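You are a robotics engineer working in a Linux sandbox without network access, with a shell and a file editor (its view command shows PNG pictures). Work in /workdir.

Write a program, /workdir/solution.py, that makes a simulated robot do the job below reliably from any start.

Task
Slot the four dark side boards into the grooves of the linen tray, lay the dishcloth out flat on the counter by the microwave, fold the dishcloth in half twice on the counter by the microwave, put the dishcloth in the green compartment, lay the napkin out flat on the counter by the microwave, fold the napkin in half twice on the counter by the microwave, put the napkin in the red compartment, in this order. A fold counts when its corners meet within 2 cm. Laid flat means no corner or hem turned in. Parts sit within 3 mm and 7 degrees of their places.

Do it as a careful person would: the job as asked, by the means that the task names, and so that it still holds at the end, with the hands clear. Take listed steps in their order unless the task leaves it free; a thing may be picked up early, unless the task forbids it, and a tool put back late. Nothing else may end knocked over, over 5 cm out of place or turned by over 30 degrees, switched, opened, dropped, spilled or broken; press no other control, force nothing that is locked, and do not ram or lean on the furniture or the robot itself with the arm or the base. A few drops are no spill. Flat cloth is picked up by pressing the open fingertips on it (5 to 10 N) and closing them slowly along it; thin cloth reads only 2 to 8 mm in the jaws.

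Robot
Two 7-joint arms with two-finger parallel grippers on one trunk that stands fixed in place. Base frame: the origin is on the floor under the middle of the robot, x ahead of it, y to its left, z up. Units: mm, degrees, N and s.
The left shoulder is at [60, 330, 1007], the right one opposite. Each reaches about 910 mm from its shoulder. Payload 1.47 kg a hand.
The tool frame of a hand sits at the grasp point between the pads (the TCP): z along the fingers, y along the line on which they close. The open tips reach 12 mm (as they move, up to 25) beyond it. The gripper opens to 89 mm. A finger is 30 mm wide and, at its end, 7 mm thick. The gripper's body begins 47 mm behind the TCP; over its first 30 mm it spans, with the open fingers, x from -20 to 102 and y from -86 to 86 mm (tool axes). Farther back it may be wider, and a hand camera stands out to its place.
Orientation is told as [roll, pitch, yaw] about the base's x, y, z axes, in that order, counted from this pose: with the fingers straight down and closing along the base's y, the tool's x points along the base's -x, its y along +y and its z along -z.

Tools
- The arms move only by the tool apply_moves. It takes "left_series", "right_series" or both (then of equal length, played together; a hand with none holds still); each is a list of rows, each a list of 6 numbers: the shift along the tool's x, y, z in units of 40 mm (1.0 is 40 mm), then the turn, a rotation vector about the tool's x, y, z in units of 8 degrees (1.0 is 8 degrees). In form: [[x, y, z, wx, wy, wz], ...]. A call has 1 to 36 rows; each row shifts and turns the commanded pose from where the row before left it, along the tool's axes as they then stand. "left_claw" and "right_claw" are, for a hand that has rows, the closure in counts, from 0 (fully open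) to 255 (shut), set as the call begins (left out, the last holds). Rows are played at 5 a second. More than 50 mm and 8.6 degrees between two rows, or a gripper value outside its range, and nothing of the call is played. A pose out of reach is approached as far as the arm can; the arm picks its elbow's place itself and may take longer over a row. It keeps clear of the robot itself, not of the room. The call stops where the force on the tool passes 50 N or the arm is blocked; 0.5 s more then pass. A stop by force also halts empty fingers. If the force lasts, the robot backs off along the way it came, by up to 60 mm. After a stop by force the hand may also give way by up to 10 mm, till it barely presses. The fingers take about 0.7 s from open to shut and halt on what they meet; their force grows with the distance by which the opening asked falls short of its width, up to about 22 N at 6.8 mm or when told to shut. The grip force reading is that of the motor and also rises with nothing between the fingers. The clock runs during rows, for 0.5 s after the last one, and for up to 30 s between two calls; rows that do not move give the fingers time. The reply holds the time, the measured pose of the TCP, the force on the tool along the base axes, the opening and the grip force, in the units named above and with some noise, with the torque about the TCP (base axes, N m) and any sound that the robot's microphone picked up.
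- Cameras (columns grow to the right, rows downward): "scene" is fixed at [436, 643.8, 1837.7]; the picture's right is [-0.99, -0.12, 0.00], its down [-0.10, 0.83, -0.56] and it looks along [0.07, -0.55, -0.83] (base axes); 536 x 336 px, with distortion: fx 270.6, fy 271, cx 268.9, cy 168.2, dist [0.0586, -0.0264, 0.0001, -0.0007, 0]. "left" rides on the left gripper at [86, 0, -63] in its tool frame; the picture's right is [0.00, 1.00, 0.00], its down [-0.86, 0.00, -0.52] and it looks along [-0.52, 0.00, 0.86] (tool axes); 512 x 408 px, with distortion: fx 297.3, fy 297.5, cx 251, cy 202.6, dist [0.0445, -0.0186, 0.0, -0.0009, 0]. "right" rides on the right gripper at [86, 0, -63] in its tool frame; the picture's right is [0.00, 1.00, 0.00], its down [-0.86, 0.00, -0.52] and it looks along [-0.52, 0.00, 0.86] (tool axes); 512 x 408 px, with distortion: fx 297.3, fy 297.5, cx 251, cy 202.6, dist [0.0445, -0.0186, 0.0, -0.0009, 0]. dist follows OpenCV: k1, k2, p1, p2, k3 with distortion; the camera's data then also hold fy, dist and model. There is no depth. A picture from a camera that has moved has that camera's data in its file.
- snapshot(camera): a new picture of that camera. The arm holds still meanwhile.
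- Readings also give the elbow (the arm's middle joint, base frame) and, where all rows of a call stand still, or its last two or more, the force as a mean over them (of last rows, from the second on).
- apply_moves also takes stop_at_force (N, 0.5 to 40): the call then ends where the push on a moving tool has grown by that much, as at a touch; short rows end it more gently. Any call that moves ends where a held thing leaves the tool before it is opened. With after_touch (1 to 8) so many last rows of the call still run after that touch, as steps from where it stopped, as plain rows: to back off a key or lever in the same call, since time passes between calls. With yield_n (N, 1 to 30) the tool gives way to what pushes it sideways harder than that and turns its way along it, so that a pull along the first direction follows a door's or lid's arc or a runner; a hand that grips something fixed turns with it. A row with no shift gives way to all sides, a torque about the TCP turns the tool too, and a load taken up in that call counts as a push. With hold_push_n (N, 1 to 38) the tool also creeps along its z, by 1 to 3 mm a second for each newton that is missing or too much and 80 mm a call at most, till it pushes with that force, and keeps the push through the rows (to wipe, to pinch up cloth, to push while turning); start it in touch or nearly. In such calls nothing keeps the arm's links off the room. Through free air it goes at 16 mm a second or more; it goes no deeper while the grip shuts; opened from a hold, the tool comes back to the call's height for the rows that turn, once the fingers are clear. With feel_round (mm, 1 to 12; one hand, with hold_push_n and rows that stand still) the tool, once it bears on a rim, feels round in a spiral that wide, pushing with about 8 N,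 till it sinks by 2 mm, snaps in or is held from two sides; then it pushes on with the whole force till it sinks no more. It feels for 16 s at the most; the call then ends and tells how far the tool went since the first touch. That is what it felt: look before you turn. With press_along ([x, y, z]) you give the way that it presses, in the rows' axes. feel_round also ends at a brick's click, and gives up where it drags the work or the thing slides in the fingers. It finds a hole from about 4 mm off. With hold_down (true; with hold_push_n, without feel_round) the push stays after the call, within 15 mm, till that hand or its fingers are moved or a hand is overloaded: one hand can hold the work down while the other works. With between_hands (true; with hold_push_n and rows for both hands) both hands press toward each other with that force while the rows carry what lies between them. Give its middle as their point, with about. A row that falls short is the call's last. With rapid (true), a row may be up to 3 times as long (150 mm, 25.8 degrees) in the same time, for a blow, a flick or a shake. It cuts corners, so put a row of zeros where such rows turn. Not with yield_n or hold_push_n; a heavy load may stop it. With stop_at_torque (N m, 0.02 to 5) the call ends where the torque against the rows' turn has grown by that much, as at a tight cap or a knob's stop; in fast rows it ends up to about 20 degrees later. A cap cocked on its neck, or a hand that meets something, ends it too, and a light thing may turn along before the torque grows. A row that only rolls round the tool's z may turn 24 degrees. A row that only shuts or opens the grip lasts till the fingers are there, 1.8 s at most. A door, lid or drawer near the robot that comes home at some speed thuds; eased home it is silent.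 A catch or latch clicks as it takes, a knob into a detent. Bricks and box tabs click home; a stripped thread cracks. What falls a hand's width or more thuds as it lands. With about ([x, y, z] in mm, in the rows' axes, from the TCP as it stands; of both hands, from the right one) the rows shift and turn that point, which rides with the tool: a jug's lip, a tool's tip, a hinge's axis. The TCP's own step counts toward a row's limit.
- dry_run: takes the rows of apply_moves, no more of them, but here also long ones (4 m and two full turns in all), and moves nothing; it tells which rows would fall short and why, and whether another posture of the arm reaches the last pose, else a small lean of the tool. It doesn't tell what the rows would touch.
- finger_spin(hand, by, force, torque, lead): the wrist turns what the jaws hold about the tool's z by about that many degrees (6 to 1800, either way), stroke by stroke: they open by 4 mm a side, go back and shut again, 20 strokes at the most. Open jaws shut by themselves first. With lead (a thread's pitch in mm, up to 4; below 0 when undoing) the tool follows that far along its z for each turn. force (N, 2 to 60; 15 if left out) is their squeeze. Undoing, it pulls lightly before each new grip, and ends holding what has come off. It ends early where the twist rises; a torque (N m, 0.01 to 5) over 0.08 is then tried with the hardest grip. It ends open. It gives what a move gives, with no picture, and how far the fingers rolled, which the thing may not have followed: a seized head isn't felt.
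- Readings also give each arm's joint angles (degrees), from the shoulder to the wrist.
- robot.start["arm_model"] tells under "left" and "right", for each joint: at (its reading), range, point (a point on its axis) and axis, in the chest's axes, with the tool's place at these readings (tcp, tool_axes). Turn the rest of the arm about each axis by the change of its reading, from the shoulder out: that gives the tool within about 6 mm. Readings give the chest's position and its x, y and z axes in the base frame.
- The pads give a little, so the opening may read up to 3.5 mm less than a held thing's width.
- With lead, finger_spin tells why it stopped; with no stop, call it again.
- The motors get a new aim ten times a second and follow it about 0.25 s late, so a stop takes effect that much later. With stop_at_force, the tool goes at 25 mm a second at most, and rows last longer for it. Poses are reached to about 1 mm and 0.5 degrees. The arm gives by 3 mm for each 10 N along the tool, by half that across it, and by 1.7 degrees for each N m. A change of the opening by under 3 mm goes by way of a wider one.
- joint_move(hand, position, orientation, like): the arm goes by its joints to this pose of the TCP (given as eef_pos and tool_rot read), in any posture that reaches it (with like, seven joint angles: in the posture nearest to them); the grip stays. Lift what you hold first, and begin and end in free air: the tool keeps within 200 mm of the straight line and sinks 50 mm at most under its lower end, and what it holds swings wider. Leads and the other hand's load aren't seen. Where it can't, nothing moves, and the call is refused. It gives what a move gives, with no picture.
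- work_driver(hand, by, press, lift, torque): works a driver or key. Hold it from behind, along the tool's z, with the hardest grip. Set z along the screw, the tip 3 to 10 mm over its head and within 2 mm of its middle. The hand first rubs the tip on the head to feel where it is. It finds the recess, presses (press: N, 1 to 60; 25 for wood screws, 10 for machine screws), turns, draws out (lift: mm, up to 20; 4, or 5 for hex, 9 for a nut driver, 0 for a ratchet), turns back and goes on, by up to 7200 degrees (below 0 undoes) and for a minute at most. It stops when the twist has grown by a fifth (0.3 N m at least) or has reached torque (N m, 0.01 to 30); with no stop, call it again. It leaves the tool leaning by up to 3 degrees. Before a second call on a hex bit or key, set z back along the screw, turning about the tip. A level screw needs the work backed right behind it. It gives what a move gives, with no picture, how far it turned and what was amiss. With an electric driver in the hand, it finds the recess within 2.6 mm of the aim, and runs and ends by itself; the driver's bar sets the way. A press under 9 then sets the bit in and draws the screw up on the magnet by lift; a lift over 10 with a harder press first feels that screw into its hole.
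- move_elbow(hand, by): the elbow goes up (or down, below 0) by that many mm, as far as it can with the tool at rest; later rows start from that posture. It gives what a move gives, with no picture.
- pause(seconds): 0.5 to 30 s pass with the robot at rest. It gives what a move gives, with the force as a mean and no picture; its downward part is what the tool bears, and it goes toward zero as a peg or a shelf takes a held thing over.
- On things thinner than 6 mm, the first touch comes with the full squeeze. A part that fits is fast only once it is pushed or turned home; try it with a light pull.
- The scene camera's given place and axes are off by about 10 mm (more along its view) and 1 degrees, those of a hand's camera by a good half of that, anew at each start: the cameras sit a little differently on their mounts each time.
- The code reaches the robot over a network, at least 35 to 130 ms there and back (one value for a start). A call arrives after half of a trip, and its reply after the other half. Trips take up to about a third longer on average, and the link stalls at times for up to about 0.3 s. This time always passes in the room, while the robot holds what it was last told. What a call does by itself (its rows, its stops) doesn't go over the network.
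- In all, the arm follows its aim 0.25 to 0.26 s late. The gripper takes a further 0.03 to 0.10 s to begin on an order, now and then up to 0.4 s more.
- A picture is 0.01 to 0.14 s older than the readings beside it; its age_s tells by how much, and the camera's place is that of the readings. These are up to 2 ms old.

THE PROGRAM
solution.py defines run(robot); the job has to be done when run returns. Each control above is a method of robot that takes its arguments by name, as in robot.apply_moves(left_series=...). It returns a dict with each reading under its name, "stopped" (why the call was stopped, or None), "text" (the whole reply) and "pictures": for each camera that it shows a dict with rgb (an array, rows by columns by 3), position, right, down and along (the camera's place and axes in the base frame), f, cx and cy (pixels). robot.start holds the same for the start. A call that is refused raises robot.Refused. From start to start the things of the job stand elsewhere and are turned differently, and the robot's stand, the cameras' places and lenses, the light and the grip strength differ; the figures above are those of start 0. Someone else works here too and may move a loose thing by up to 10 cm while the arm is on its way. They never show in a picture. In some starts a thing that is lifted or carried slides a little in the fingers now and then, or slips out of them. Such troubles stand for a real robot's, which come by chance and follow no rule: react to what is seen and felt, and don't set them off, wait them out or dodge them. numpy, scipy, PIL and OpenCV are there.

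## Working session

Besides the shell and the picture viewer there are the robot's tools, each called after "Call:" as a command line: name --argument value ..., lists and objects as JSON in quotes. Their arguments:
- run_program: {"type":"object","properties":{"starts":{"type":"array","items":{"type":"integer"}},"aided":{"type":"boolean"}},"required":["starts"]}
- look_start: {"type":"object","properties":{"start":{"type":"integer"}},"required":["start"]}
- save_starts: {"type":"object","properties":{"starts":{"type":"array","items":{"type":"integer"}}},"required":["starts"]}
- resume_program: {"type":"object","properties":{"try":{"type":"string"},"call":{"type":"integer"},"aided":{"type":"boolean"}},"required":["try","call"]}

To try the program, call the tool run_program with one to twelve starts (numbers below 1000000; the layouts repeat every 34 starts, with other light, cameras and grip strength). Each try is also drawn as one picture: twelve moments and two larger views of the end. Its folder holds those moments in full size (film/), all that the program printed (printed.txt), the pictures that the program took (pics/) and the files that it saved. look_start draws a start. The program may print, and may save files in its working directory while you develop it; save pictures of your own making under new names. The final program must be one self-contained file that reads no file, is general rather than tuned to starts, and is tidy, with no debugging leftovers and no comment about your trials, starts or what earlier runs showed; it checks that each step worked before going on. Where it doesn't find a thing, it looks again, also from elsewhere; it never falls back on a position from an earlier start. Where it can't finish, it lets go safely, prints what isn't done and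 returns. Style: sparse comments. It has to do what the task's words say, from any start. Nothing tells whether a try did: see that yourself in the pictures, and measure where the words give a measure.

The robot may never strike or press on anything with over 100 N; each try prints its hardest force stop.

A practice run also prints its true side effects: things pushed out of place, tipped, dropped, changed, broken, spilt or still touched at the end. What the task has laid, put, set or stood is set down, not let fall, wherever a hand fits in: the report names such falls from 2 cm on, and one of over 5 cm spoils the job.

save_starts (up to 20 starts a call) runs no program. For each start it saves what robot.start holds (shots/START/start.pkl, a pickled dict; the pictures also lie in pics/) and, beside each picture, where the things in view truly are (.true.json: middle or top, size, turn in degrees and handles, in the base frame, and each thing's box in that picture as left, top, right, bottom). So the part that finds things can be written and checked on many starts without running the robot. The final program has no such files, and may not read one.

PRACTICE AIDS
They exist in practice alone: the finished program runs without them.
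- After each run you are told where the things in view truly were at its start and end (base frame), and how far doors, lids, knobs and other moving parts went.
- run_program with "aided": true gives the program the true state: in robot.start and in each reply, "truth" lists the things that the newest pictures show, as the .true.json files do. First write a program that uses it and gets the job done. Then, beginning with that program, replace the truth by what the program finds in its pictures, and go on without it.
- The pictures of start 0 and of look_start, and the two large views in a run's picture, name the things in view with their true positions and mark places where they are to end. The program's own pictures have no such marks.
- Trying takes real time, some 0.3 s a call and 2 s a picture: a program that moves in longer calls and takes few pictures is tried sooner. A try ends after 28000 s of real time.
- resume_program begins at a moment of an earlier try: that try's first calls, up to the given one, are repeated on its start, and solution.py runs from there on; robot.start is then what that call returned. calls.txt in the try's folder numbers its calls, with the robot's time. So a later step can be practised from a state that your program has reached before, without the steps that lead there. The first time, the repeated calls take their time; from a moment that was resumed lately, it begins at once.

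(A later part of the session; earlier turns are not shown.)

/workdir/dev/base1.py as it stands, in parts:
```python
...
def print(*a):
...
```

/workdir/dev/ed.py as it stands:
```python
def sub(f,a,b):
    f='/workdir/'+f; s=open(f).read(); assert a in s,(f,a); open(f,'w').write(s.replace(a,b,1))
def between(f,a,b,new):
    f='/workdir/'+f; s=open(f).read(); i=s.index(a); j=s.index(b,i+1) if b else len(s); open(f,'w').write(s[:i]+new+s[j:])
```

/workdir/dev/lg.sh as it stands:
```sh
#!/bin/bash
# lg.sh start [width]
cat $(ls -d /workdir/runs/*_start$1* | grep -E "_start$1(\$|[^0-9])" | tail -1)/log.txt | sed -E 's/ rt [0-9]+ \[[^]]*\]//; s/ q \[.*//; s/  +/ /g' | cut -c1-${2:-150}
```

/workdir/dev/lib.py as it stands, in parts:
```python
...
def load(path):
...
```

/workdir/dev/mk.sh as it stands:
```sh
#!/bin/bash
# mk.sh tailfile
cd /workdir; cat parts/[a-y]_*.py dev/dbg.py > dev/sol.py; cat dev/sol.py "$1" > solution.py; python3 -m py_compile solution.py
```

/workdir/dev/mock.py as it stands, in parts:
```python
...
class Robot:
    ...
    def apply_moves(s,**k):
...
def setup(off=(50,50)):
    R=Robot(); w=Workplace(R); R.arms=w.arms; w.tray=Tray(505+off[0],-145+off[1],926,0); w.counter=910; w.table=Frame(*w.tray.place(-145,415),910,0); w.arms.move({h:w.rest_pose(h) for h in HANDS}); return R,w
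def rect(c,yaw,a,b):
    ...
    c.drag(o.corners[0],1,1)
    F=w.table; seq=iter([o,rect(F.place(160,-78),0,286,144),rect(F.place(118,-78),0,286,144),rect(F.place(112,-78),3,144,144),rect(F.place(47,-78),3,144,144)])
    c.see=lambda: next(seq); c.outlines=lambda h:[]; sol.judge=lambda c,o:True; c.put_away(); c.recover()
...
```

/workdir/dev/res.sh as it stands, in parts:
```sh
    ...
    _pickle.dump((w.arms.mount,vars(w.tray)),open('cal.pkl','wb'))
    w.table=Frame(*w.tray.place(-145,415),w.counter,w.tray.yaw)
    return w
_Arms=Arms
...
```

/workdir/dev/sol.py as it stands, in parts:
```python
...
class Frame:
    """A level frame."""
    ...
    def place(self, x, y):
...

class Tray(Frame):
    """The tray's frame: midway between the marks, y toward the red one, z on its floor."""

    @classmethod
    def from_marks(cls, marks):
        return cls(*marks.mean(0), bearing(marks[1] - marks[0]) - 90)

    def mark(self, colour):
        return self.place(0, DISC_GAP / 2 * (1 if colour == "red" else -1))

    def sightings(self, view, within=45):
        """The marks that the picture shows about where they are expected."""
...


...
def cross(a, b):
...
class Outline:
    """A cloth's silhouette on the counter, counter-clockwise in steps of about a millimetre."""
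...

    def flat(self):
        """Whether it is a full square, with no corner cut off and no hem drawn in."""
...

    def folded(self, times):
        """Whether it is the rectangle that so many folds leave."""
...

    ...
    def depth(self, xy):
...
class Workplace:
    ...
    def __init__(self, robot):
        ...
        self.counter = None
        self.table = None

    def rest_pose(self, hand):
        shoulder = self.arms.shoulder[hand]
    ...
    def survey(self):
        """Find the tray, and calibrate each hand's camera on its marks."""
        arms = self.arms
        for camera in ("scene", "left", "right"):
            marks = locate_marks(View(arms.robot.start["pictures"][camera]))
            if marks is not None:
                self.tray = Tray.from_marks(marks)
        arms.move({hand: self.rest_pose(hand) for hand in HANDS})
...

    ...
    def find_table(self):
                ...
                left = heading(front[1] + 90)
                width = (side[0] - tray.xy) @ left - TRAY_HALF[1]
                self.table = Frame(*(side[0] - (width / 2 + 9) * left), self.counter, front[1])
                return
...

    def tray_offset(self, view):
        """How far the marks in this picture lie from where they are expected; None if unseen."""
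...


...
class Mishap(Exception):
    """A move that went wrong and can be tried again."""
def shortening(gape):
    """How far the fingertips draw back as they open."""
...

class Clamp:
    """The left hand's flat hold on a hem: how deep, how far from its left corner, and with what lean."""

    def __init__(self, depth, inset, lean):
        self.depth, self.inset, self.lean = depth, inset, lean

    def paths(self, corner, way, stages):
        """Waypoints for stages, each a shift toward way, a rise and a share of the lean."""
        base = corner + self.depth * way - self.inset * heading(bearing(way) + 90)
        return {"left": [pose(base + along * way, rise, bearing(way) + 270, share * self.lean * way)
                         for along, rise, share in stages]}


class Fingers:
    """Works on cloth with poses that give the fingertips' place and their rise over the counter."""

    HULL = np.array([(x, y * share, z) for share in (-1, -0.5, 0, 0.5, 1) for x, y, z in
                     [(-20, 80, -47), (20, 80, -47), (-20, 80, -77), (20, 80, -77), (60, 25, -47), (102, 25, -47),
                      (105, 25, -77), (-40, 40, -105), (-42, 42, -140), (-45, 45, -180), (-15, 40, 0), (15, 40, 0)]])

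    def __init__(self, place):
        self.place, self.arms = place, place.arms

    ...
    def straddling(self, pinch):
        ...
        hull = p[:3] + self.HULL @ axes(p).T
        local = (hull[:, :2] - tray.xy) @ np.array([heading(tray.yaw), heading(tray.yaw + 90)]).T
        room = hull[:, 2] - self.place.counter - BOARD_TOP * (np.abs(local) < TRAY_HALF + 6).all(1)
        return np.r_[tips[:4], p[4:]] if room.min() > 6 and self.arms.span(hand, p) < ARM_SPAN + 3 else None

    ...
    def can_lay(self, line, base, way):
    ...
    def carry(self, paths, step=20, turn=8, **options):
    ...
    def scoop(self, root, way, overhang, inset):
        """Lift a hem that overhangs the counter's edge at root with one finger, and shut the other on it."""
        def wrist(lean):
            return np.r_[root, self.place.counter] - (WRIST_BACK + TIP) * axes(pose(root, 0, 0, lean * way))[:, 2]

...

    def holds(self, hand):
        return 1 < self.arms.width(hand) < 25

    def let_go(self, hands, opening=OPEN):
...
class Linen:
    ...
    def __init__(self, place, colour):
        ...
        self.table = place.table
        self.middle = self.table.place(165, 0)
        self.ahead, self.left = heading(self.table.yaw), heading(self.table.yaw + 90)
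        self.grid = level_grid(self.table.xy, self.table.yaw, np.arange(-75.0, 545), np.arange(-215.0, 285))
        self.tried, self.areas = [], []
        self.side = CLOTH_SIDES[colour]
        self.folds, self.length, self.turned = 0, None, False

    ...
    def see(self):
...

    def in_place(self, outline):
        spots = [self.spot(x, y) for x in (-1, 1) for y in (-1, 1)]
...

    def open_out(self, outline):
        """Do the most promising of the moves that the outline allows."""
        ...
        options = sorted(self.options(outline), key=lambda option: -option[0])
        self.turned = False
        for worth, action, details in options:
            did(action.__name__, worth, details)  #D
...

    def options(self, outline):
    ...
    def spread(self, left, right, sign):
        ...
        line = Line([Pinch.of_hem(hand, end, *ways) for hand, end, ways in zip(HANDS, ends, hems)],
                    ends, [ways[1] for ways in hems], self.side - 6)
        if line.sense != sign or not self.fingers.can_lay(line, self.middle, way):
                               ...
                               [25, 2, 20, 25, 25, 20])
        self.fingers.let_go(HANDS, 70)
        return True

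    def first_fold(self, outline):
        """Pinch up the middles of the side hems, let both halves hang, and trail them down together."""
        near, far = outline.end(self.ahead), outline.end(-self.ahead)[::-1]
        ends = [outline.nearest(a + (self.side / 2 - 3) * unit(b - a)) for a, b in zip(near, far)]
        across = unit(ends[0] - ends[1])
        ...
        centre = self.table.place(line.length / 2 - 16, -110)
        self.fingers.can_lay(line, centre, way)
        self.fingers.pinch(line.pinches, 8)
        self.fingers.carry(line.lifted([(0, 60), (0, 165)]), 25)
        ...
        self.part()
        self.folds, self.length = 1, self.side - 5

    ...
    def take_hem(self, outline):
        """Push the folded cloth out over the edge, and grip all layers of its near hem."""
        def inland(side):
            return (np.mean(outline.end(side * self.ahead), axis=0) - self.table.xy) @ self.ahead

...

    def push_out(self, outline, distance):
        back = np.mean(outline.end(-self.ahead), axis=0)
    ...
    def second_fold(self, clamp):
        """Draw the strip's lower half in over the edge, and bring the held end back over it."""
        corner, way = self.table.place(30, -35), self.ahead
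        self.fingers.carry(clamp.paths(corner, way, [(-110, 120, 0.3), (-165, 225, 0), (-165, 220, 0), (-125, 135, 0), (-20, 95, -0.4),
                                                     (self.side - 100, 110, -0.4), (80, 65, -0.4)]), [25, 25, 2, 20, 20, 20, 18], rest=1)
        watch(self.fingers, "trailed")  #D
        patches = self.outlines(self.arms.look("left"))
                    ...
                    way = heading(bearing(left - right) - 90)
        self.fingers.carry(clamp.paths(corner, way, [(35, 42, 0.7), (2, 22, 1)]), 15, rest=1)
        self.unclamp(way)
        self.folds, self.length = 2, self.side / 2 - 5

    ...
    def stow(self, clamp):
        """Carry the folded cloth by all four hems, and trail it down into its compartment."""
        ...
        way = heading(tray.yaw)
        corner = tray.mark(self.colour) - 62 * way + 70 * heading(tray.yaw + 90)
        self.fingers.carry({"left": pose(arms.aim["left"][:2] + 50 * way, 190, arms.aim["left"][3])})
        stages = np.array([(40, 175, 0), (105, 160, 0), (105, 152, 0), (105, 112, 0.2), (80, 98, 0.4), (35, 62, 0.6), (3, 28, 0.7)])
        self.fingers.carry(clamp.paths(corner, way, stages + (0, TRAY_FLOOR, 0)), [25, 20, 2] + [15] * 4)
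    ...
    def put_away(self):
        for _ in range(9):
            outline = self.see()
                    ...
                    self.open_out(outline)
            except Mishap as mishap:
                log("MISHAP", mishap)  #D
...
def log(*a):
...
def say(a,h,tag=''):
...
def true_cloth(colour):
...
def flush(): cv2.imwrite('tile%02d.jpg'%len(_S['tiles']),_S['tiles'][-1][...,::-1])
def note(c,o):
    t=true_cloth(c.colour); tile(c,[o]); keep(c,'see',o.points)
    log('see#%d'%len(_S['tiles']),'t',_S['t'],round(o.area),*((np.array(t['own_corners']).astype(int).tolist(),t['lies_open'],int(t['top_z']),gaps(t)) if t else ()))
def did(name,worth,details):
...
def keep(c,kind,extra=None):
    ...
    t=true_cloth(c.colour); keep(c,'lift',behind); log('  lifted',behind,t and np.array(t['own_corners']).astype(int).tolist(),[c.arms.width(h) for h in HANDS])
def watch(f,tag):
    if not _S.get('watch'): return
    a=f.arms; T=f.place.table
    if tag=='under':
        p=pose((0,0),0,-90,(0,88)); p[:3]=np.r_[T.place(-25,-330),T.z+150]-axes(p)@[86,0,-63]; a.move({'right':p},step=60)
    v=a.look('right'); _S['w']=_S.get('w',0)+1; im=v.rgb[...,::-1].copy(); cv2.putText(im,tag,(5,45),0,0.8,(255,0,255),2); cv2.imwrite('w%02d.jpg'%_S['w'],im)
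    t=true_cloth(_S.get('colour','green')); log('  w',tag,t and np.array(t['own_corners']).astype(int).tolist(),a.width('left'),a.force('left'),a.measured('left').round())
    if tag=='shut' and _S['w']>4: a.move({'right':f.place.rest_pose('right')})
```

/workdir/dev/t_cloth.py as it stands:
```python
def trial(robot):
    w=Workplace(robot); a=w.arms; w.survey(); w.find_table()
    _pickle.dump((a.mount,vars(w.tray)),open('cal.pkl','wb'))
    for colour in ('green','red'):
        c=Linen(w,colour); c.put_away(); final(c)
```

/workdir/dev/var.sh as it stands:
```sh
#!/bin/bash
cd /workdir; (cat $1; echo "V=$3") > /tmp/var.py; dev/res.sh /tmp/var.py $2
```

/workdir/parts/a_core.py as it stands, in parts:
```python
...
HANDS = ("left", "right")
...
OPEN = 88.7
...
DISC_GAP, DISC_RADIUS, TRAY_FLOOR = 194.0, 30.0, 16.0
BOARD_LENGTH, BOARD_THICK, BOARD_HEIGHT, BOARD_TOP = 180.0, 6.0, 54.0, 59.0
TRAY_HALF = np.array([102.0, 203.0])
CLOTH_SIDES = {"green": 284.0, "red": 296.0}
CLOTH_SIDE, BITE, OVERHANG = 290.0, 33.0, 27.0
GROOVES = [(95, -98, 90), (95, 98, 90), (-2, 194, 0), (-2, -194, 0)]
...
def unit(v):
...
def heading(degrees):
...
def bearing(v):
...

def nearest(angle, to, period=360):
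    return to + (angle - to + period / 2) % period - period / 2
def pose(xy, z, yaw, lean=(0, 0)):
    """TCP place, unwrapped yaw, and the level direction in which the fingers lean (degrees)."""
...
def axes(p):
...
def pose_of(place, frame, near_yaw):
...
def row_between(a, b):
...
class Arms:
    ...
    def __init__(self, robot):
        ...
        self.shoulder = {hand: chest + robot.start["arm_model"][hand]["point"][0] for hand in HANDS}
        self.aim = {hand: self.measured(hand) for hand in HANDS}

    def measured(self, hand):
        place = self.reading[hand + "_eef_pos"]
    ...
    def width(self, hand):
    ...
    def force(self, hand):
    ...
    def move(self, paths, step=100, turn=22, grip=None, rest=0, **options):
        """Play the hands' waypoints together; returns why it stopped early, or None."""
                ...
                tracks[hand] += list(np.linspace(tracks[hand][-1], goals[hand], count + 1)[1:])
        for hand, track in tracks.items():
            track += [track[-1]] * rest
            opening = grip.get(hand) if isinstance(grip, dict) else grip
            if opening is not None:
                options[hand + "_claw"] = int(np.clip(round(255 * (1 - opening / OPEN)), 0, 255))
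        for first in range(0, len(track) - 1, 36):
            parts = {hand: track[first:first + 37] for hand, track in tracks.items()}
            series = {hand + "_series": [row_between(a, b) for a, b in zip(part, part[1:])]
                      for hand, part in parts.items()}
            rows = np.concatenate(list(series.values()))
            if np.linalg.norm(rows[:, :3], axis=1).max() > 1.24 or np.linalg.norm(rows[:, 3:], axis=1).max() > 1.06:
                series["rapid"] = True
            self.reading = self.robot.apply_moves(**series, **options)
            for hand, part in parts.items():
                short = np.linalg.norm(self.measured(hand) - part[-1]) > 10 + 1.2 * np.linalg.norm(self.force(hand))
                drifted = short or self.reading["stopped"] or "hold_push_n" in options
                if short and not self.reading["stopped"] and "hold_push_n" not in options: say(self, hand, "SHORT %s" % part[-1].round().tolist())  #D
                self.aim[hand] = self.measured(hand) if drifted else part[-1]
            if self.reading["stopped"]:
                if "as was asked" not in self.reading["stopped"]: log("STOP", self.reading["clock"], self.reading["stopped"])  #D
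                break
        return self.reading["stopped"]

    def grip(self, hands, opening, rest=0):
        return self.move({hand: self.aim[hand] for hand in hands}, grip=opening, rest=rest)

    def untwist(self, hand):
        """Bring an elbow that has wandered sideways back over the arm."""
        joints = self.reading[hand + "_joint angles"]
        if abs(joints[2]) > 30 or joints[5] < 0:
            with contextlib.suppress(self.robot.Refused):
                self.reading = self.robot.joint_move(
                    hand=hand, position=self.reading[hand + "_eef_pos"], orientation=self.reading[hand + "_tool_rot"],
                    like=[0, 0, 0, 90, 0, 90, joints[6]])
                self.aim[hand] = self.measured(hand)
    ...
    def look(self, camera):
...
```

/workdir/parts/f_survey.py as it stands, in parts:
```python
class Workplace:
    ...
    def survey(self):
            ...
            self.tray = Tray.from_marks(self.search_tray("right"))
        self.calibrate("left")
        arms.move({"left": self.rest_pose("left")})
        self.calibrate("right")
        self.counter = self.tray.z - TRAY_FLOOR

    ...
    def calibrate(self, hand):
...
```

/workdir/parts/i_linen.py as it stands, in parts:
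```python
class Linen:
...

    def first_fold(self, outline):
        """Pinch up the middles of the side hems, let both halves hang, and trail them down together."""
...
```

View /workdir/dev/v.png

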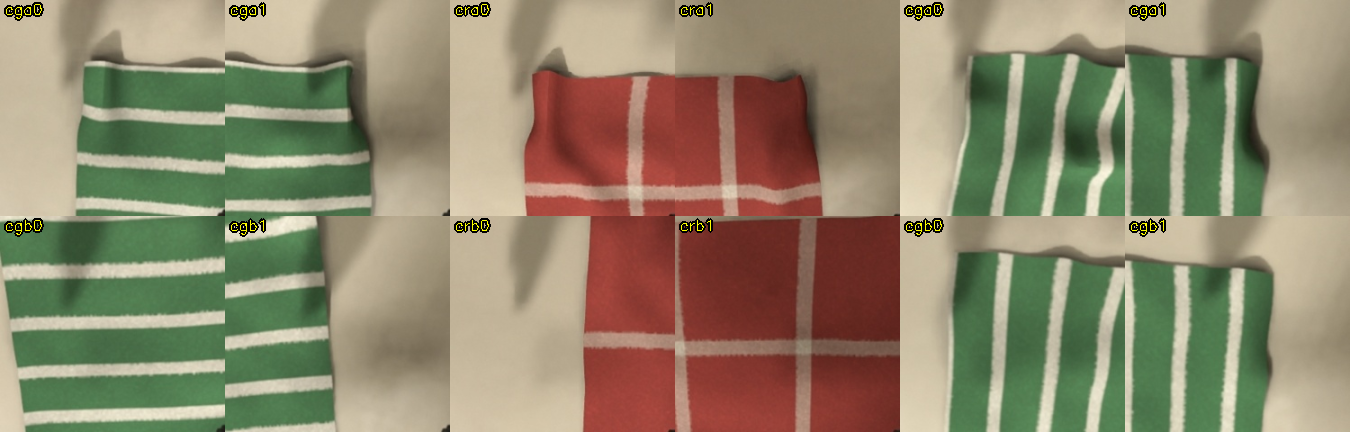

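```bash
cd /workdir && cat > dev/pk.py <<'E'
import sys,cv2,numpy as np
# pk.py run cols scale start#tile ... (packet region; F for final)
run=sys.argv[1]; cols=int(sys.argv[2]); sc=float(sys.argv[3]); ims=[]
for k in sys.argv[4:]:
    s,n=k.split('#'); a=cv2.imread(f'/workdir/runs/{run}_start{s}/tile{int(n.strip("F")):02d}.jpg')
    a=cv2.resize(a[50:550],(250,250),interpolation=cv2.INTER_AREA) if 'F' in n else a[325:575,250:500]
    a=cv2.resize(a,None,fx=sc,fy=sc,interpolation=cv2.INTER_CUBIC); cv2.putText(a,k,(2,14),0,0.5,(255,0,255),1); ims.append(a)
while len(ims)%cols: ims.append(np.zeros_like(ims[0]))
cv2.imwrite('/workdir/dev/v.png',np.vstack([np.hstack(ims[i:i+cols]) for i in range(0,len(ims),cols)]))
E
python3 dev/pk.py 042 6 1 0#7 0#8 0#9 0#10 0#11 0#12F 5#6 5#7 5#8 5#9 5#10 14#10F 14#17 14#18 14#19 14#20 14#21F 14#8; grep -A12 -E "^[0-9]+ 182.7 s snap" runs/042_start5/calls.txt | tr '\n' ';'; dev/lg.sh 0 220 | tail -32 | head -22
```

```text
shut l t 387.20 F [0.6, 0.2, 7.5] w 2.50 4.10
shut r t 387.20 F [-0.4, 1.2, 5.3] w 3.30 5.00
untwisted [-88, 42, 124, 91, -36, 111, 30] r t 408.50 F [0.2, 0.7, -0.2] w 88.40 0.00
see#20 t 408.50 80062 [[661, 137, 911], [659, 399, 911], [372, 422, 911], [383, 135, 912]] 0.95 925 
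 flat? [286.0, 276.0, 280.0, 259.0] [282.0, 269.0] dent 5.69 blunt 10.10
 do spread 0.14 [[660.0, 397.0], [371.0, 419.0], 1.0]
STOP 417.20 stopped in row 1 (right hand): the held thing left the tool; the commanded pose is now the measured one
STOP 419.60 stopped in row 1 (right hand): the held thing left the tool; the commanded pose is now the measured one
STOP 422.10 stopped in row 1 (right hand): the held thing left the tool; the commanded pose is now the measured one
shut l t 424.90 F [-2.5, -0.5, 8.8] w 2.50 22.40
shut r t 424.90 F [-21.3, -17.1, 6.5] w 32.90 21.90
MISHAP the pinch came up empty
SHORT [374.0, 400.0, 1047.0, -267.0, 6.0, 32.0] r t 429.10 F [-0.6, -0.1, 0.3] w 70.70 0.10
STOP 429.90 stopped in row 1 (left hand): the arm was blocked (arm near the other arm); the commanded pose is now the measured one
see#21 t 435.60 80451 [[658, 137, 911], [652, 413, 917], [368, 425, 911], [378, 137, 912]] 0.96 925 
 flat? [282.0, 278.0, 283.0, 270.0] [284.0, 273.0] dent 5.05 blunt 9.42
 do spread 0.07 [[658.0, 140.0], [370.0, 140.0], -1.0]
shut l t 446.70 F [-4.4, 1.6, 8.2] w 2.40 7.60
shut r t 446.70 F [-32.6, -14.7, 11.0] w 30.20 21.40
MISHAP the pinch came up empty
SHORT [375.0, 153.0, 1045.0, -270.0, 2.0, -1.0] r t 451.80 F [0.9, 0.1, 0.5] w 69.70 0.00
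Traceback (most recent call last):
```

View /workdir/dev/v.png

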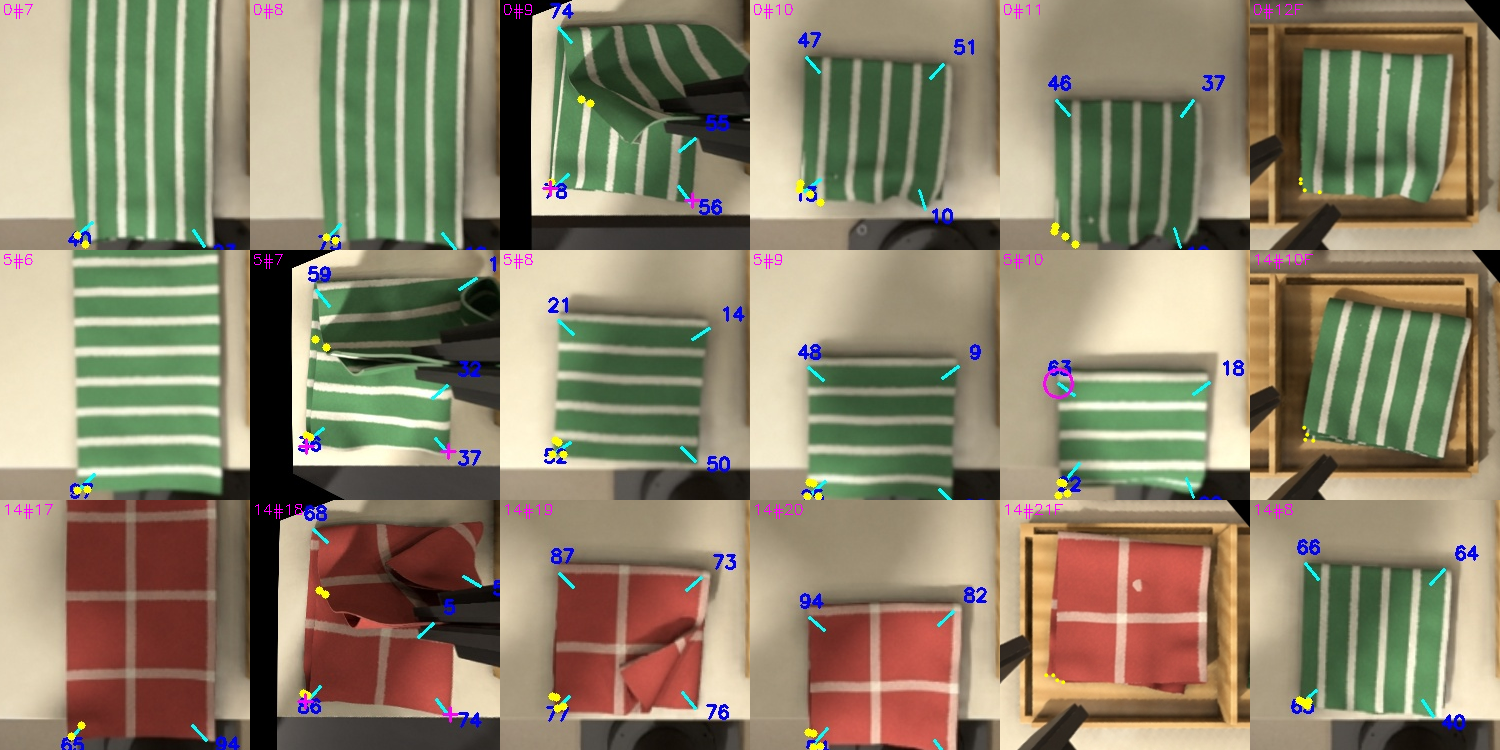

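```bash
cd /workdir && python3 - <<'E'
import cv2,numpy as np
def T(s,n):
    a=cv2.imread(f'runs/042_start{s}/tile{n:02d}.jpg')[60:560]; a=cv2.resize(a,None,fx=.5,fy=.5,interpolation=cv2.INTER_AREA); cv2.putText(a,f'{s}#{n}',(2,245),0,0.45,(0,255,255),1); return a
L=[T(9,n) for n in range(1,10)]+[T(0,n) for n in (1,2,3,4,13,14,15,16,17)]
cv2.imwrite('dev/v.png',np.vstack([np.hstack(L[i:i+6]) for i in range(0,18,6)]))
E
dev/lg.sh 9 150 | grep -E "see|do|SHORT" | head -24
```

```text
see#1 t 26.70 18455 [[591, 243, 929], [699, 179, 911], [693, 146, 920], [516, 171, 911]] 0.26 985 
 do drag 0.41 [[635.0, 255.0], -1.0, 1.0]
see#2 t 47.80 18326 [[394, 367, 933], [520, 416, 911], [503, 390, 913], [429, 221, 911]] 0.27 970 
 do drag 0.45 [[520.0, 412.0], 1.0, 1.0]
see#3 t 65.90 19564 [[530, 412, 929], [663, 402, 911], [644, 385, 914], [492, 268, 911]] 0.28 958 
 do drag 0.30 [[497.0, 266.0], -1.0, -1.0]
see#4 t 82.80 36172 [[469, 367, 914], [630, 374, 911], [523, 293, 929], [404, 123, 911]] 0.50 949 
 do drag 0.21 [[633.0, 370.0], 1.0, 1.0]
see#5 t 99.50 38520 [[470, 374, 915], [650, 408, 911], [549, 315, 926], [454, 130, 912]] 0.53 949 
 do drag 0.05 [[497.0, 173.0], -1.0, -1.0]
see#6 t 119.10 37789 [[471, 311, 911], [632, 270, 911], [501, 213, 922], [348, 119, 894]] 0.51 950 
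 do drag 0.14 [[432.0, 296.0], -1.0, 1.0]
SHORT [536.0, 268.0, 1290.0, 180.0, 22.0, 0.0] l t 136.60 F [0.2, -0.3, 0.2] w 88.30 0.10
see#7 t 136.60 35272 [[438, 412, 913], [596, 374, 911], [476, 316, 913], [359, 206, 870]] 0.49 944 
 do drag 0.32 [[597.0, 370.0], 1.0, 1.0]
see#8 t 151.00 50776 [[452, 441, 911], [662, 393, 911], [524, 320, 915], [349, 211, 910]] 0.68 945 
 do spread 0.04 [[596.0, 257.0], [351.0, 207.0], -1.0]
SHORT [460.0, -360.0, 1177.0, -180.0, 0.0, 0.0] r t 182.20 F [-0.2, -0.3, -0.7] w 88.90 0.00
see#9 t 182.20 48816 [[423, 258, 912], [533, 397, 919], [595, 355, 914], [664, 146, 916]] 0.65 947 
 do drag 0.43 [[430.0, 261.0], -1.0, -1.0]
```

View /workdir/dev/v.png

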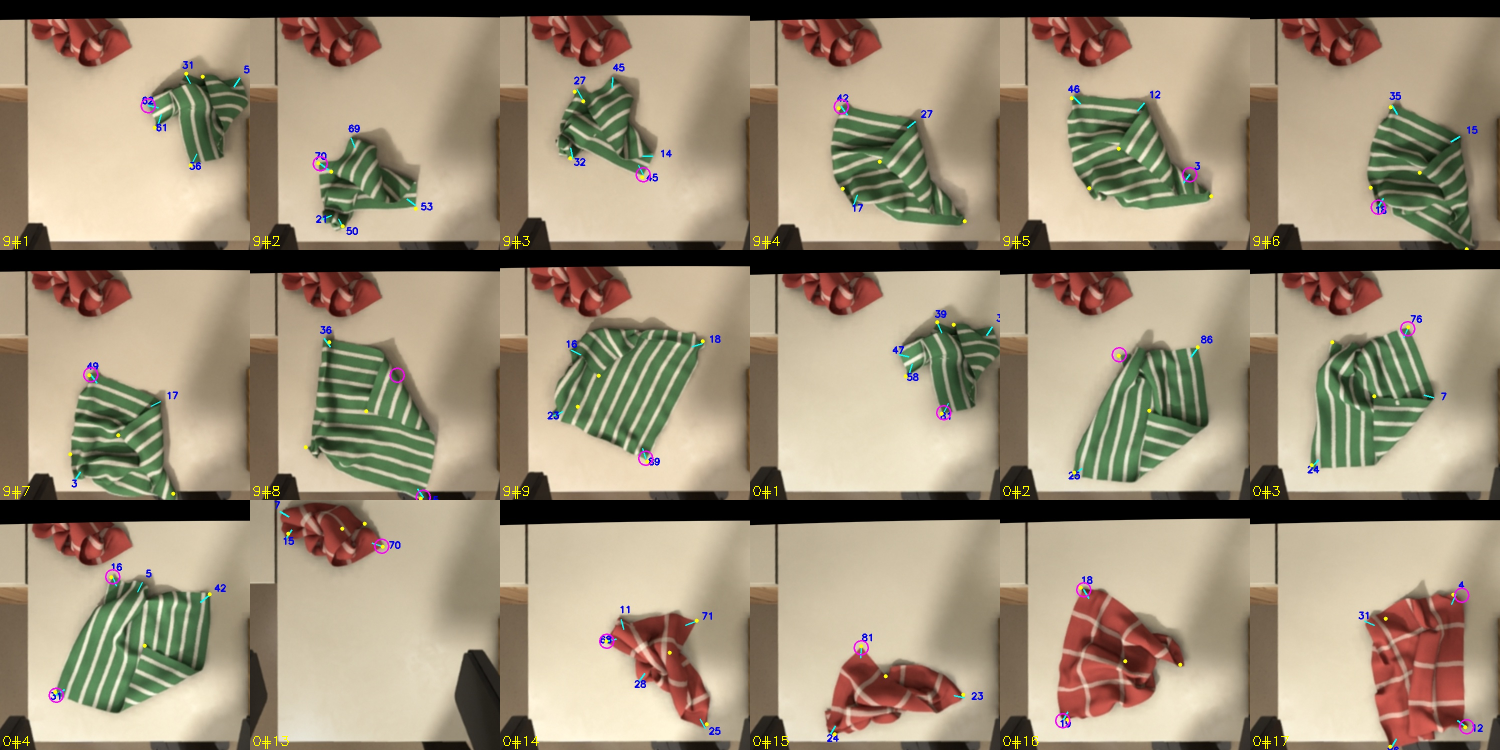

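```bash
cd /workdir && grep -h "^down" runs/042_start{0,5,14}/log.txt | cut -c1-75; grep -h calib runs/042_start{0,5,14}/log.txt | cut -c1-50; cat > /tmp/e.py <<'E'
import sys; sys.path.insert(0,'/workdir/dev')
from ed import *
a='parts/a_core.py'; f='parts/i_linen.py'; h='parts/h_fingers.py'; d='parts/d_clothsee.py'; s='parts/f_survey.py'
# arms: split move into planning and playing
between(a,'        for hand, track in tracks.items():\n            track +=','    def grip(self','''        for hand, track in tracks.items():
            track += [track[-1]] * rest
            if grip is not None:
                self.opening[hand] = grip
                options[hand + "_claw"] = int(np.clip(round(255 * (1 - grip / OPEN)), 0, 255))
        done, rows = 0, len(track) - 1
        while done < rows:
            parts = {hand: [self.aim[hand]] + track[done + 1:done + 37] for hand, track in tracks.items()}
            stopped = self.play(parts, options)
            if not stopped:
                done += 36
            elif "left the tool" in stopped and all(self.opening[hand] for hand in parts):
                done += max(1, np.argmin(sum(np.linalg.norm(part[1:] - self.aim[hand], axis=1)
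                                             for hand, part in parts.items())))
            else:
                return stopped
        return None

    def play(self, tracks, options):
        series = {hand + "_series": [row_between(a, b) for a, b in zip(track, track[1:])]
                  for hand, track in tracks.items()}
        rows = np.concatenate(list(series.values()))
        if np.linalg.norm(rows[:, :3], axis=1).max() > 1.24 or np.linalg.norm(rows[:, 3:], axis=1).max() > 1.06:
            series["rapid"] = True
        self.reading = self.robot.apply_moves(**series, **options)
        stopped = self.reading["stopped"]
        for hand, track in tracks.items():
            short = np.linalg.norm(self.measured(hand) - track[-1]) > 12 + 1.2 * np.linalg.norm(self.force(hand))
            if short and not stopped: say(self, hand, "SHORT %s" % track[-1].round().tolist())  #D
            self.aim[hand] = self.measured(hand) if short or stopped else track[-1]
        if stopped and "as was asked" not in stopped: log("STOP", self.reading["clock"], stopped)  #D
        return stopped

''')
sub(a,'''        self.aim = {hand: self.measured(hand) for hand in HANDS}
''','''        self.aim = {hand: self.measured(hand) for hand in HANDS}
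        self.opening = {hand: self.width(hand) for hand in HANDS}
''')
sub(a,'290.0, 33.0, 27.0','290.0, 33.0, 28.0')
# outline
between(d,'    def flat(self)','    def folded','''    def full_corners(self):
        """Where the corners would be if each side ran on as straight as its middle."""
        tips, lines = self.tips(), []
        for a, b in zip(np.roll(tips, 1, 0), tips):
            middle = self.points[np.linalg.norm(self.points - self.nearest((a + b) / 2), axis=1) < 75]
            lines.append((middle.mean(0), np.linalg.svd(middle - middle.mean(0), full_matrices=False)[2][0]))
        return [a + u * cross(b - a, v) / cross(u, v) for (a, u), (b, v) in zip(lines, lines[1:] + lines[:1])]

    def square(self, side, slack):
        """Whether it is the open cloth, with no corner or hem drawn in by more than slack."""
        tips = self.tips()
        diagonals = np.linalg.norm(tips[:2] - tips[2:], axis=1) / np.sqrt(2)
        if min(np.sqrt(self.area), *diagonals + 8) < side - 8 - slack:
            return False
        dent = max(cv2.pointPolygonTest(tips.astype(np.float32), tuple(point), True) for point in self.points)
        if slack > 20: log("  flat?", round(np.sqrt(self.area)), diagonals.round(), "dent", round(dent), [round(-self.depth(c)) for c in self.full_corners()])  #D
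        return dent < 8 + slack and min(map(self.depth, self.full_corners())) > -slack

''')
between(d,'    def folded','    def nearest','''    def oblong(self, width, length):
        """Whether it is about that rectangle, of whose length some may hang out of sight."""
        sides = np.sort(cv2.minAreaRect(self.polygon)[1])
        log("  folded?", sides.round(), self.area / sides.prod())  #D
        return self.area > 0.85 * sides.prod() and any(
            abs(a - width) < 25 and -50 < b - length < 25 for a, b in (sides, sides[::-1]))

''')
# survey
sub(s,'''        self.table = None
''','''        self.table = None
        self.left_edge = None
''')
sub(s,'''                width = (side[0] - tray.xy) @ left - TRAY_HALF[1]
                self.table = Frame(*(side[0] - (width / 2 + 9) * left), self.counter, front[1])''','''                self.left_edge = ((side[0] - tray.xy) @ left - TRAY_HALF[1]) / 2 + 9
                self.table = Frame(*(side[0] - self.left_edge * left), self.counter, front[1])''')
sub(s,'    def tray_offset','''    def inland(self, xy):
        """How far a place is from the counter's nearest edge."""
        x, y = self.table.local(xy)
        return min(x, self.left_edge - y)

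    def tray_offset''')
sub('parts/b_tray.py','''

class Tray(Frame)''','''
    def local(self, xy):
        return (xy - self.xy) @ np.array([heading(self.yaw), heading(self.yaw + 90)]).T


class Tray(Frame)''')
sub(h,'''        local = (hull[:, :2] - tray.xy) @ np.array([heading(tray.yaw), heading(tray.yaw + 90)]).T
        room = hull[:, 2] - self.place.counter - BOARD_TOP * (np.abs(local) < TRAY_HALF + 6).all(1)''','''        room = hull[:, 2] - self.place.counter - BOARD_TOP * (np.abs(tray.local(hull[:, :2])) < TRAY_HALF + 6).all(1)''')
sub(h,'''        arms = self.arms
        starts = {p.hand''','''        arms = self.arms
        for p in pinches:
            outer = p.xy - (p.sweep + p.gape / 2) * p.way
            p.xy = p.xy + p.way * next((d for d in range(30) if self.place.inland(outer + d * p.way) > 4), 0)
        starts = {p.hand''')
between(h,'class Clamp','class Fingers','''class Clamp:
    """The left hand's flat hold on a hem: how deep, and how far from its left corner."""

    LEAN, CANT = 45.0, 20.0

    def __init__(self, depth, inset):
        self.depth, self.inset = depth, inset

    @classmethod
    def tips(cls, xy, rise, way, lean=LEAN):
        """Fingers that lean toward way, with the wrist swung aside so that it clears the shoulder."""
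        square = pose(xy, rise, bearing(way) + 270, lean * way)
        cant = Rotation.from_euler("y", cls.CANT, degrees=True).as_matrix()
        return pose_of(square[:3], axes(square) @ cant, square[3])

    def paths(self, corner, way, stages):
        """Waypoints for stages, each a shift toward way, a rise and a lean."""
        base = corner + self.depth * way - self.inset * heading(bearing(way) + 90)
        return {"left": [self.tips(base + along * way, rise, way, lean) for along, rise, lean in stages]}


''')
between(h,'        def wrist(lean)','    def holds','''        along, across, depth = heading(Clamp.LEAN - 90), heading(Clamp.LEAN), overhang - 6

        def lifting(slope, gape, back=0, up=0):
            lower = (overhang + 1) * heading(180 - slope) + depth * along + (-back, up)
            ahead, rise = lower + gape / 2 * across + shortening(gape) * along
            return Clamp.tips(root + ahead * way, rise, way)

        self.move({"left": [Clamp.tips(root + 30 * way, 130, way, 0), lifting(0, 76, 25, 45)]}, step=70, grip=76)
        self.move({"left": [lifting(-40, 76, 31), lifting(-40, 76, 3, -3)]}, step=12, rest=1)
        watch(self, "under")  #D
        self.move({"left": [lifting(slope, 76, 3) for slope in range(-30, 41, 10)]})
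        for gape in (48, 28, 12, 0):
            self.move({"left": lifting(90 - Clamp.LEAN, gape)}, grip=gape)
        watch(self, "shut")  #D
        if not self.holds("left"):
            self.move({"left": [lifting(45, 0, 50, 20), lifting(45, 0, 40, 120)]}, step=30)
            raise Mishap("the hem was missed")
        return Clamp(depth, inset)

''')
# linen
between(f,'    def in_place','    def open_out','')
sub(f,'''        self.turned = False
        for worth''','''        self.turned, self.stroked = False, set()
        for worth''')
sub(f,'self.tried, self.areas = [], []','self.tried, self.areas, self.stroked = [], [], set()')
sub(f,'self.side - 6)','self.side + 4)')
sub(f,'self.middle = self.table.place(165, 0)','self.middle = self.table.place(170, 0)')
sub(f,'''        self.fingers.let_go(HANDS, 70)
        return True
''','''        self.fingers.let_go(HANDS, 26)
        return True

    def smooth(self, outline):
        """Stroke outward over the corner that is most drawn in, if any is."""
        corners = outline.full_corners()
        gaps = [0 if i in self.stroked else -outline.depth(corner) for i, corner in enumerate(corners)]
        worst = int(np.argmax(gaps))
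        if gaps[worst] < 7:
            return False
        self.stroked.add(worst)
        corner = corners[worst]
        out = unit(unit(corner - outline.nearest(corner)) + unit(corner - outline.centre))
        did("iron", gaps[worst], [corner, bearing(out)])  #D
        yaw = nearest(bearing(out) + 45, 190, 90)
        path = [pose(corner + along * out, rise, yaw) for along, rise in ((-68, 50), (-66, 6), (-45, 4), (-5, 4), (0, 50))]
        self.fingers.move({"left": path}, step=[70, 15, 8, 10, 25], grip=22)
        return True
''')
sub(f,'(self.side / 2 - 3) * unit','(self.side / 2 - 4) * unit')
sub(f,'''        self.fingers.can_lay(line, centre, way)
''','''        if abs(nearest(bearing(body) - self.table.yaw, 0)) > 25 or not self.fingers.can_lay(line, centre, way):
            return False
''')
sub(f,'self.folds, self.length = 1, self.side - 5','self.folds = 1\n        return True')
sub(f,'self.folds, self.length = 2, self.side / 2 - 5','self.folds = 2')
sub(f,'self.folds, self.length, self.turned = 0, None, False','self.folds, self.turned = 0, False')
between(f,'        def inland(side)','    def push_out','''        inset = self.side / 4 - (9 if self.folds == 1 else 4)
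        for pushes in range(4):
            x, y = self.table.local(outline.points).T
            aside = y[x < max(x.min(), 0) + 25].max() - inset
            spine = x[np.abs(y - aside) < 15]
            overhang = 3 - spine.min()
            if overhang > 10:
                overhang = max(overhang, self.side / self.folds - 12 - spine.max())
            log("  hem", float(aside), float(3 - spine.min()), float(self.side / self.folds - 12 - spine.max()))  #D
            if overhang > (13 if self.folds == 1 else OVERHANG - 7) or pushes == 3:
                return self.fingers.scoop(self.table.place(0, aside), self.ahead, np.clip(overhang, 13, 38), inset)
            self.push_out(outline, OVERHANG - overhang)
            outline = self.see()

''')
between(f,'        corner, way = self.table.place(30, -35)','        watch(self.fingers, "trailed")','''        corner, way = self.table.place(32, -35), self.ahead
        stages = [(-110, 120, 15), (-165, 225, 0), (-165, 220, 0), (-125, 135, 0), (-20, 95, -6),
                  (self.side - 100, 110, -6), (75, 75, -4)]
        self.fingers.carry(clamp.paths(corner, way, stages), [25, 25, 2, 20, 20, 20, 18], rest=1)
''')
sub(f,'clamp.paths(corner, way, [(35, 42, 0.7), (2, 22, 1)])','clamp.paths(corner + 3 * self.left, way, [(38, 46, 35), (4, 20, 48)])')
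sub(f,'[(40, 175, 0), (105, 160, 0), (105, 152, 0), (105, 112, 0.2), (80, 98, 0.4), (35, 62, 0.6), (3, 28, 0.7)]','[(40, 175, 0), (105, 160, 0), (105, 152, 0), (105, 110, 8), (80, 96, 16), (35, 60, 24), (3, 25, 28)]')
sub(f,'pose(arms.aim["left"][:2] + 50 * way, 190, arms.aim["left"][3])','clamp.tips(arms.aim["left"][:2] + 50 * way, 190, self.ahead, 0)')
sub(f,'- 62 * way + 70 * heading','- 62 * way + (self.side / 4 - 2) * heading')
between(f,'        for _ in range(9):','            except Mishap','''        for _ in range(14):
            outline = self.see()
            if self.folds and not outline.oblong(self.side / 2, self.side / self.folds):
                self.folds = 0
            try:
                if self.folds == 2:
                    self.stow(self.take_hem(outline))
                    return
                if self.folds == 1:
                    self.second_fold(self.take_hem(outline))
                elif not (outline.square(self.side, 26) and self.smooth(outline)
                          or outline.square(self.side, 13) and self.first_fold(outline)):
                    self.open_out(outline)
''')
sub('dev/res.sh',"w.counter,w.tray.yaw)\n","w.counter,w.tray.yaw); w.left_edge=230\n")
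sub('dev/mock.py',"w.arms.move({h:w.rest_pose","w.left_edge=230; w.arms.move({h:w.rest_pose")
sub('dev/mock.py',"rect(F.place(47,-78),3,144,144)","rect(F.place(47,-78),3,144,144),o")
between('dev/dbg.py','def watch(f,tag)',None,'''def watch(f,tag):
    a=f.arms; T=f.place.table; cam='right' if _S.get('watch') else 'left'
    if tag=='under' and cam=='right':
        p=pose((0,0),0,-90,(0,88)); p[:3]=np.r_[T.place(-25,-430),T.z+150]-axes(p)@[86,0,-63]; a.move({'right':p},step=60)
    if cam=='left' and tag not in('shut','laid'): return
    v=a.look(cam); _S['w']=_S.get('w',0)+1; im=v.rgb[...,::-1].copy(); cv2.putText(im,tag,(5,45),0,0.8,(255,0,255),2); cv2.imwrite('w%02d.jpg'%_S['w'],im)
    t=true_cloth(_S['colour']); log('  w',tag,t and np.array(t['own_corners']).astype(int).tolist(),a.width('left'),a.force('left'),a.measured('left').round()); keep(_S['c'],tag)
    if tag=='shut' and _S['c'].folds==2 and cam=='right': a.move({'right':f.place.rest_pose('right')})
''')
sub('dev/dbg.py',"def note(c,o):\n","def note(c,o):\n    _S['colour']=c.colour; _S['c']=c\n")
E
python3 /tmp/e.py; dev/mk.sh dev/t_cloth.py; python3 dev/mock.py | grep -v spread; cat > dev/flatstat.py <<'E'
import sys,glob,pickle,numpy as np
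sys.path.insert(0,'/workdir/dev')
import sol; from sol import *
L=[]; sol.log=lambda *a:L.append(a)
for run in sys.argv[1:]:
  for f in sorted(glob.glob(f'/workdir/runs/{run}_start*/k*.pkl')):
    k=pickle.load(open(f,'rb'))
    if k['kind']!='see' or k['extra'] is None: continue
    o=Outline(k['extra'],True); S=CLOTH_SIDES[k['colour']]
    if o.area<66000: continue
    L.clear(); ok=int(o.square(S,26))+int(o.square(S,13)); t=k['truth']; c=np.array(t['own_corners'])
    print(f.split('/')[-2][9:],k['colour'][0],'#%d'%k['tile'],ok,*(L[0][1:] if L else ()),t['lies_open'],'z',int(c[:,2].max()-911),int(t['top_z']-911))
E
python3 dev/flatstat.py 042 037; python3 -c "
import sys; sys.path.insert(0,'dev')
from sol import *
for l in (45,0): p=Clamp.tips(np.zeros(2),0,heading(0),l); print(p.round(1),axes(p).T.round(2).tolist())"
```

```text
down l t 113.20 rt 398 [616.1, 354.2, 937.8, 179.9, 0.0, 0.0] F [-0.5, 0.4,
down l t 118.30 rt 417 [611.0, 192.2, 938.1, 179.9, 0.0, 0.0] F [-0.3, -0.1
down l t 94.20 rt 333 [574.5, 412.1, 939.1, 180.3, 0.1, -0.3] F [0.6, 0.3, 
down l t 99.30 rt 351 [563.8, 252.7, 938.9, 180.3, 0.0, -0.3] F [0.7, 1.3, 
down l t 328.70 rt 1417 [563.5, 302.0, 938.9, 180.2, 0.0, 0.0] F [-0.5, -0.
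down l t 333.80 rt 1440 [564.8, 135.2, 937.1, 180.2, 0.0, 0.0] F [0.9, 0.1,
calib left 11 [503.8, -144.6] 926.94 0.01 [2.1, 3.
calib right 12 [502.7, -145.2] 926.08 -0.14 [0.6, 
calib left 10 [453.5, -95.2] 926.08 0.11 [1.8, 2.5
calib right 12 [454.6, -95.0] 925.88 0.14 [0.2, 0.
calib left 11 [454.6, -194.8] 926.15 -0.01 [3.1, -
calib right 12 [453.8, -194.4] 926.28 0.04 [5.5, 3
(0, 0)
(50, 50)
(0, 100)
(-50, -50)
(-50, 50)
0 g #5 2 274 [270. 271.] dent 3 [5, 7, 10, 2] 0.96 z 4 14
0 g #6 1 276 [277. 274.] dent 19 [2, 6, 15, 1] 0.99 z 1 9
0 r #18 2 284 [280. 275.] dent 5 [1, 7, 9, 13] 0.96 z 12 15
0 r #20 2 283 [282. 269.] dent 6 [5, 12, 5, 13] 0.95 z 1 14
0 r #21 2 284 [284. 273.] dent 5 [0, 11, 5, 6] 0.96 z 6 14
1 g #3 1 274 [263. 277.] dent 5 [3, 2, 21, 0] 0.97 z 5 13
1 g #5 1 275 [268. 268.] dent 3 [4, 4, 5, 21] 0.96 z 9 13
14 g #5 2 274 [273. 270.] dent 7 [3, 9, 1, -1] 0.96 z 0 13
14 r #13 2 283 [275. 279.] dent 5 [5, 3, 13, 8] 0.96 z 0 11
14 r #15 2 284 [274. 283.] dent 5 [10, 5, 8, 4] 0.97 z 0 15
14 r #16 2 289 [282. 289.] dent 5 [9, 3, 2, 1] 0.99 z 0 10
22 g #3 1 276 [263. 275.] dent 3 [4, 2, 22, 4] 0.98 z 2 13
22 g #5 1 275 [274. 260.] dent 3 [5, 7, 7, 16] 0.97 z 0 12
22 g #6 1 274 [258. 276.] dent 4 [13, 4, 17, 0] 0.97 z 6 14
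22 g #7 2 274 [273. 261.] dent 4 [4, 11, 4, 7] 0.96 z 7 13
22 g #9 1 274 [275. 259.] dent 4 [4, 6, 1, 17] 0.97 z 0 13
3 g #3 1 274 [261. 275.] dent 4 [4, 3, 22, 2] 0.96 z 7 13
3 g #5 1 270 [266. 260.] dent 4 [5, 7, 5, 15] 0.94 z 1 24
3 g #7 1 272 [264. 270.] dent 7 [2, 7, 19, 3] 0.94 z 7 13
3 g #8 1 270 [263. 269.] dent 8 [2, 7, 18, 3] 0.94 z 7 15
33 g #3 1 275 [262. 277.] dent 6 [5, 4, 22, 0] 0.96 z 4 14
33 g #5 1 275 [269. 266.] dent 3 [6, 5, 5, 17] 0.96 z 2 14
33 g #7 1 274 [265. 274.] dent 7 [4, 6, 19, 3] 0.94 z 6 14
33 g #8 1 275 [262. 277.] dent 8 [3, 8, 19, 0] 0.96 z 8 14
5 g #4 2 273 [269. 269.] dent 5 [3, 2, 8, 6] 0.95 z 2 15
5 g #5 2 277 [273. 277.] dent 4 [2, 1, 2, 3] 0.99 z 0 7
0 g #3 2 274 [267. 272.] dent 5 [4, 1, 11, 4] 0.98 z 12 15
1 g #7 2 273 [270. 265.] dent 4 [7, 8, 2, 9] 0.96 z 19 19
1 r #16 1 277 [268. 274.] dent 9 [6, 3, 7, 14] 0.93 z 9 18
1 r #18 1 282 [281. 269.] dent 4 [1, 19, 1, 13] 0.95 z 11 14
1 r #19 1 282 [280. 268.] dent 5 [2, 18, 0, 13] 0.95 z 11 17
1 r #20 1 286 [269. 284.] dent 2 [11, 2, 21, 3] 0.96 z 10 17
1 r #22 1 281 [272. 268.] dent 5 [1, 17, 17, 15] 0.95 z 12 14
1 r #24 1 277 [271. 269.] dent 3 [16, 9, 5, -1] 0.92 z 13 23
14 g #9 2 273 [268. 273.] dent 5 [6, 2, 6, -3] 0.96 z 13 14
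22 g #3 2 275 [270. 275.] dent 13 [3, 2, 8, 3] 0.97 z 8 14
22 r #12 0 273 [268. 271.] dent 35 [6, 4, 7, 18] 0.89 z 7 24
22 r #14 1 283 [279. 273.] dent 4 [6, 5, 5, 15] 0.96 z 13 13
3 g #4 2 273 [268. 273.] dent 11 [4, 2, 7, 2] 0.97 z 8 13
33 g #3 2 275 [268. 272.] dent 16 [4, 2, 7, 8] 0.97 z 18 18
5 g #5 2 271 [267. 270.] dent 5 [5, 3, 1, 4] 0.95 z 2 13
9 g #3 2 271 [266. 264.] dent 3 [4, 3, 8, 7] 0.94 z 24 24
[  0.    0.    0.  278.4  43.   22.1] [[-0.24, 0.94, 0.24], [0.71, -0.0, 0.71], [0.66, 0.34, -0.66]]
[  0.   0.   0. 270.   0.  20.] [[0.0, 0.94, 0.34], [1.0, -0.0, 0.0], [0.0, 0.34, -0.94]]
```

```bash
cd /workdir && cat > /tmp/e.py <<'E'
import sys; sys.path.insert(0,'/workdir/dev')
from ed import *
f='parts/i_linen.py'; s='parts/f_survey.py'
between(f,'    def smooth','    def first_fold','''    def smooth(self, outline):
        """Stroke outward over a far corner, where a pinch left its ridge, or over one that is drawn in."""
        for index, corner in enumerate(outline.full_corners()):
            x, y = np.sign(self.table.local(corner) - self.table.local(outline.centre))
            if index not in self.stroked and (x > 0 or outline.depth(corner) < -10):
                break
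        else:
            return False
        self.stroked.add(index)
        out = unit(x * self.ahead + (2.2 if x > 0 else 1) * y * self.left)
        did("iron", outline.depth(corner), [corner, bearing(out)])  #D
        path = [pose(corner - 5 * x * self.ahead + along * out, rise, nearest(bearing(out) + 45, 190, 90))
                for along, rise in ((-72, 60), (-72, 10), (-56, 4.6), (12, 4.6), (16, 50))]
        self.fingers.move({"left": path[:2]}, step=[70, 20], grip=22, rest=1)
        self.arms.aim["left"] = self.arms.measured("left")
        self.fingers.move({"left": path[2:]}, step=[6, 10, 25])
        return True

''')
sub(f,'outline.square(self.side, 13)','outline.square(self.side, 15)')
sub(s,'''        self.calibrate("left")
''','''        self.calibrate("left")
        floor = self.tray.z
''')
sub(s,'self.counter = self.tray.z - TRAY_FLOOR','self.counter = (floor + self.tray.z) / 2 - TRAY_FLOOR')
E
python3 /tmp/e.py; sed -i 's/seq=iter(\[o,/seq=iter([o,o,o,/' dev/mock.py; dev/mk.sh dev/t_cloth.py; python3 dev/mock.py | grep -v spread
```

```text
(0, 0)
(50, 50)
(0, 100)
(-50, -50)
(-50, 50)
```

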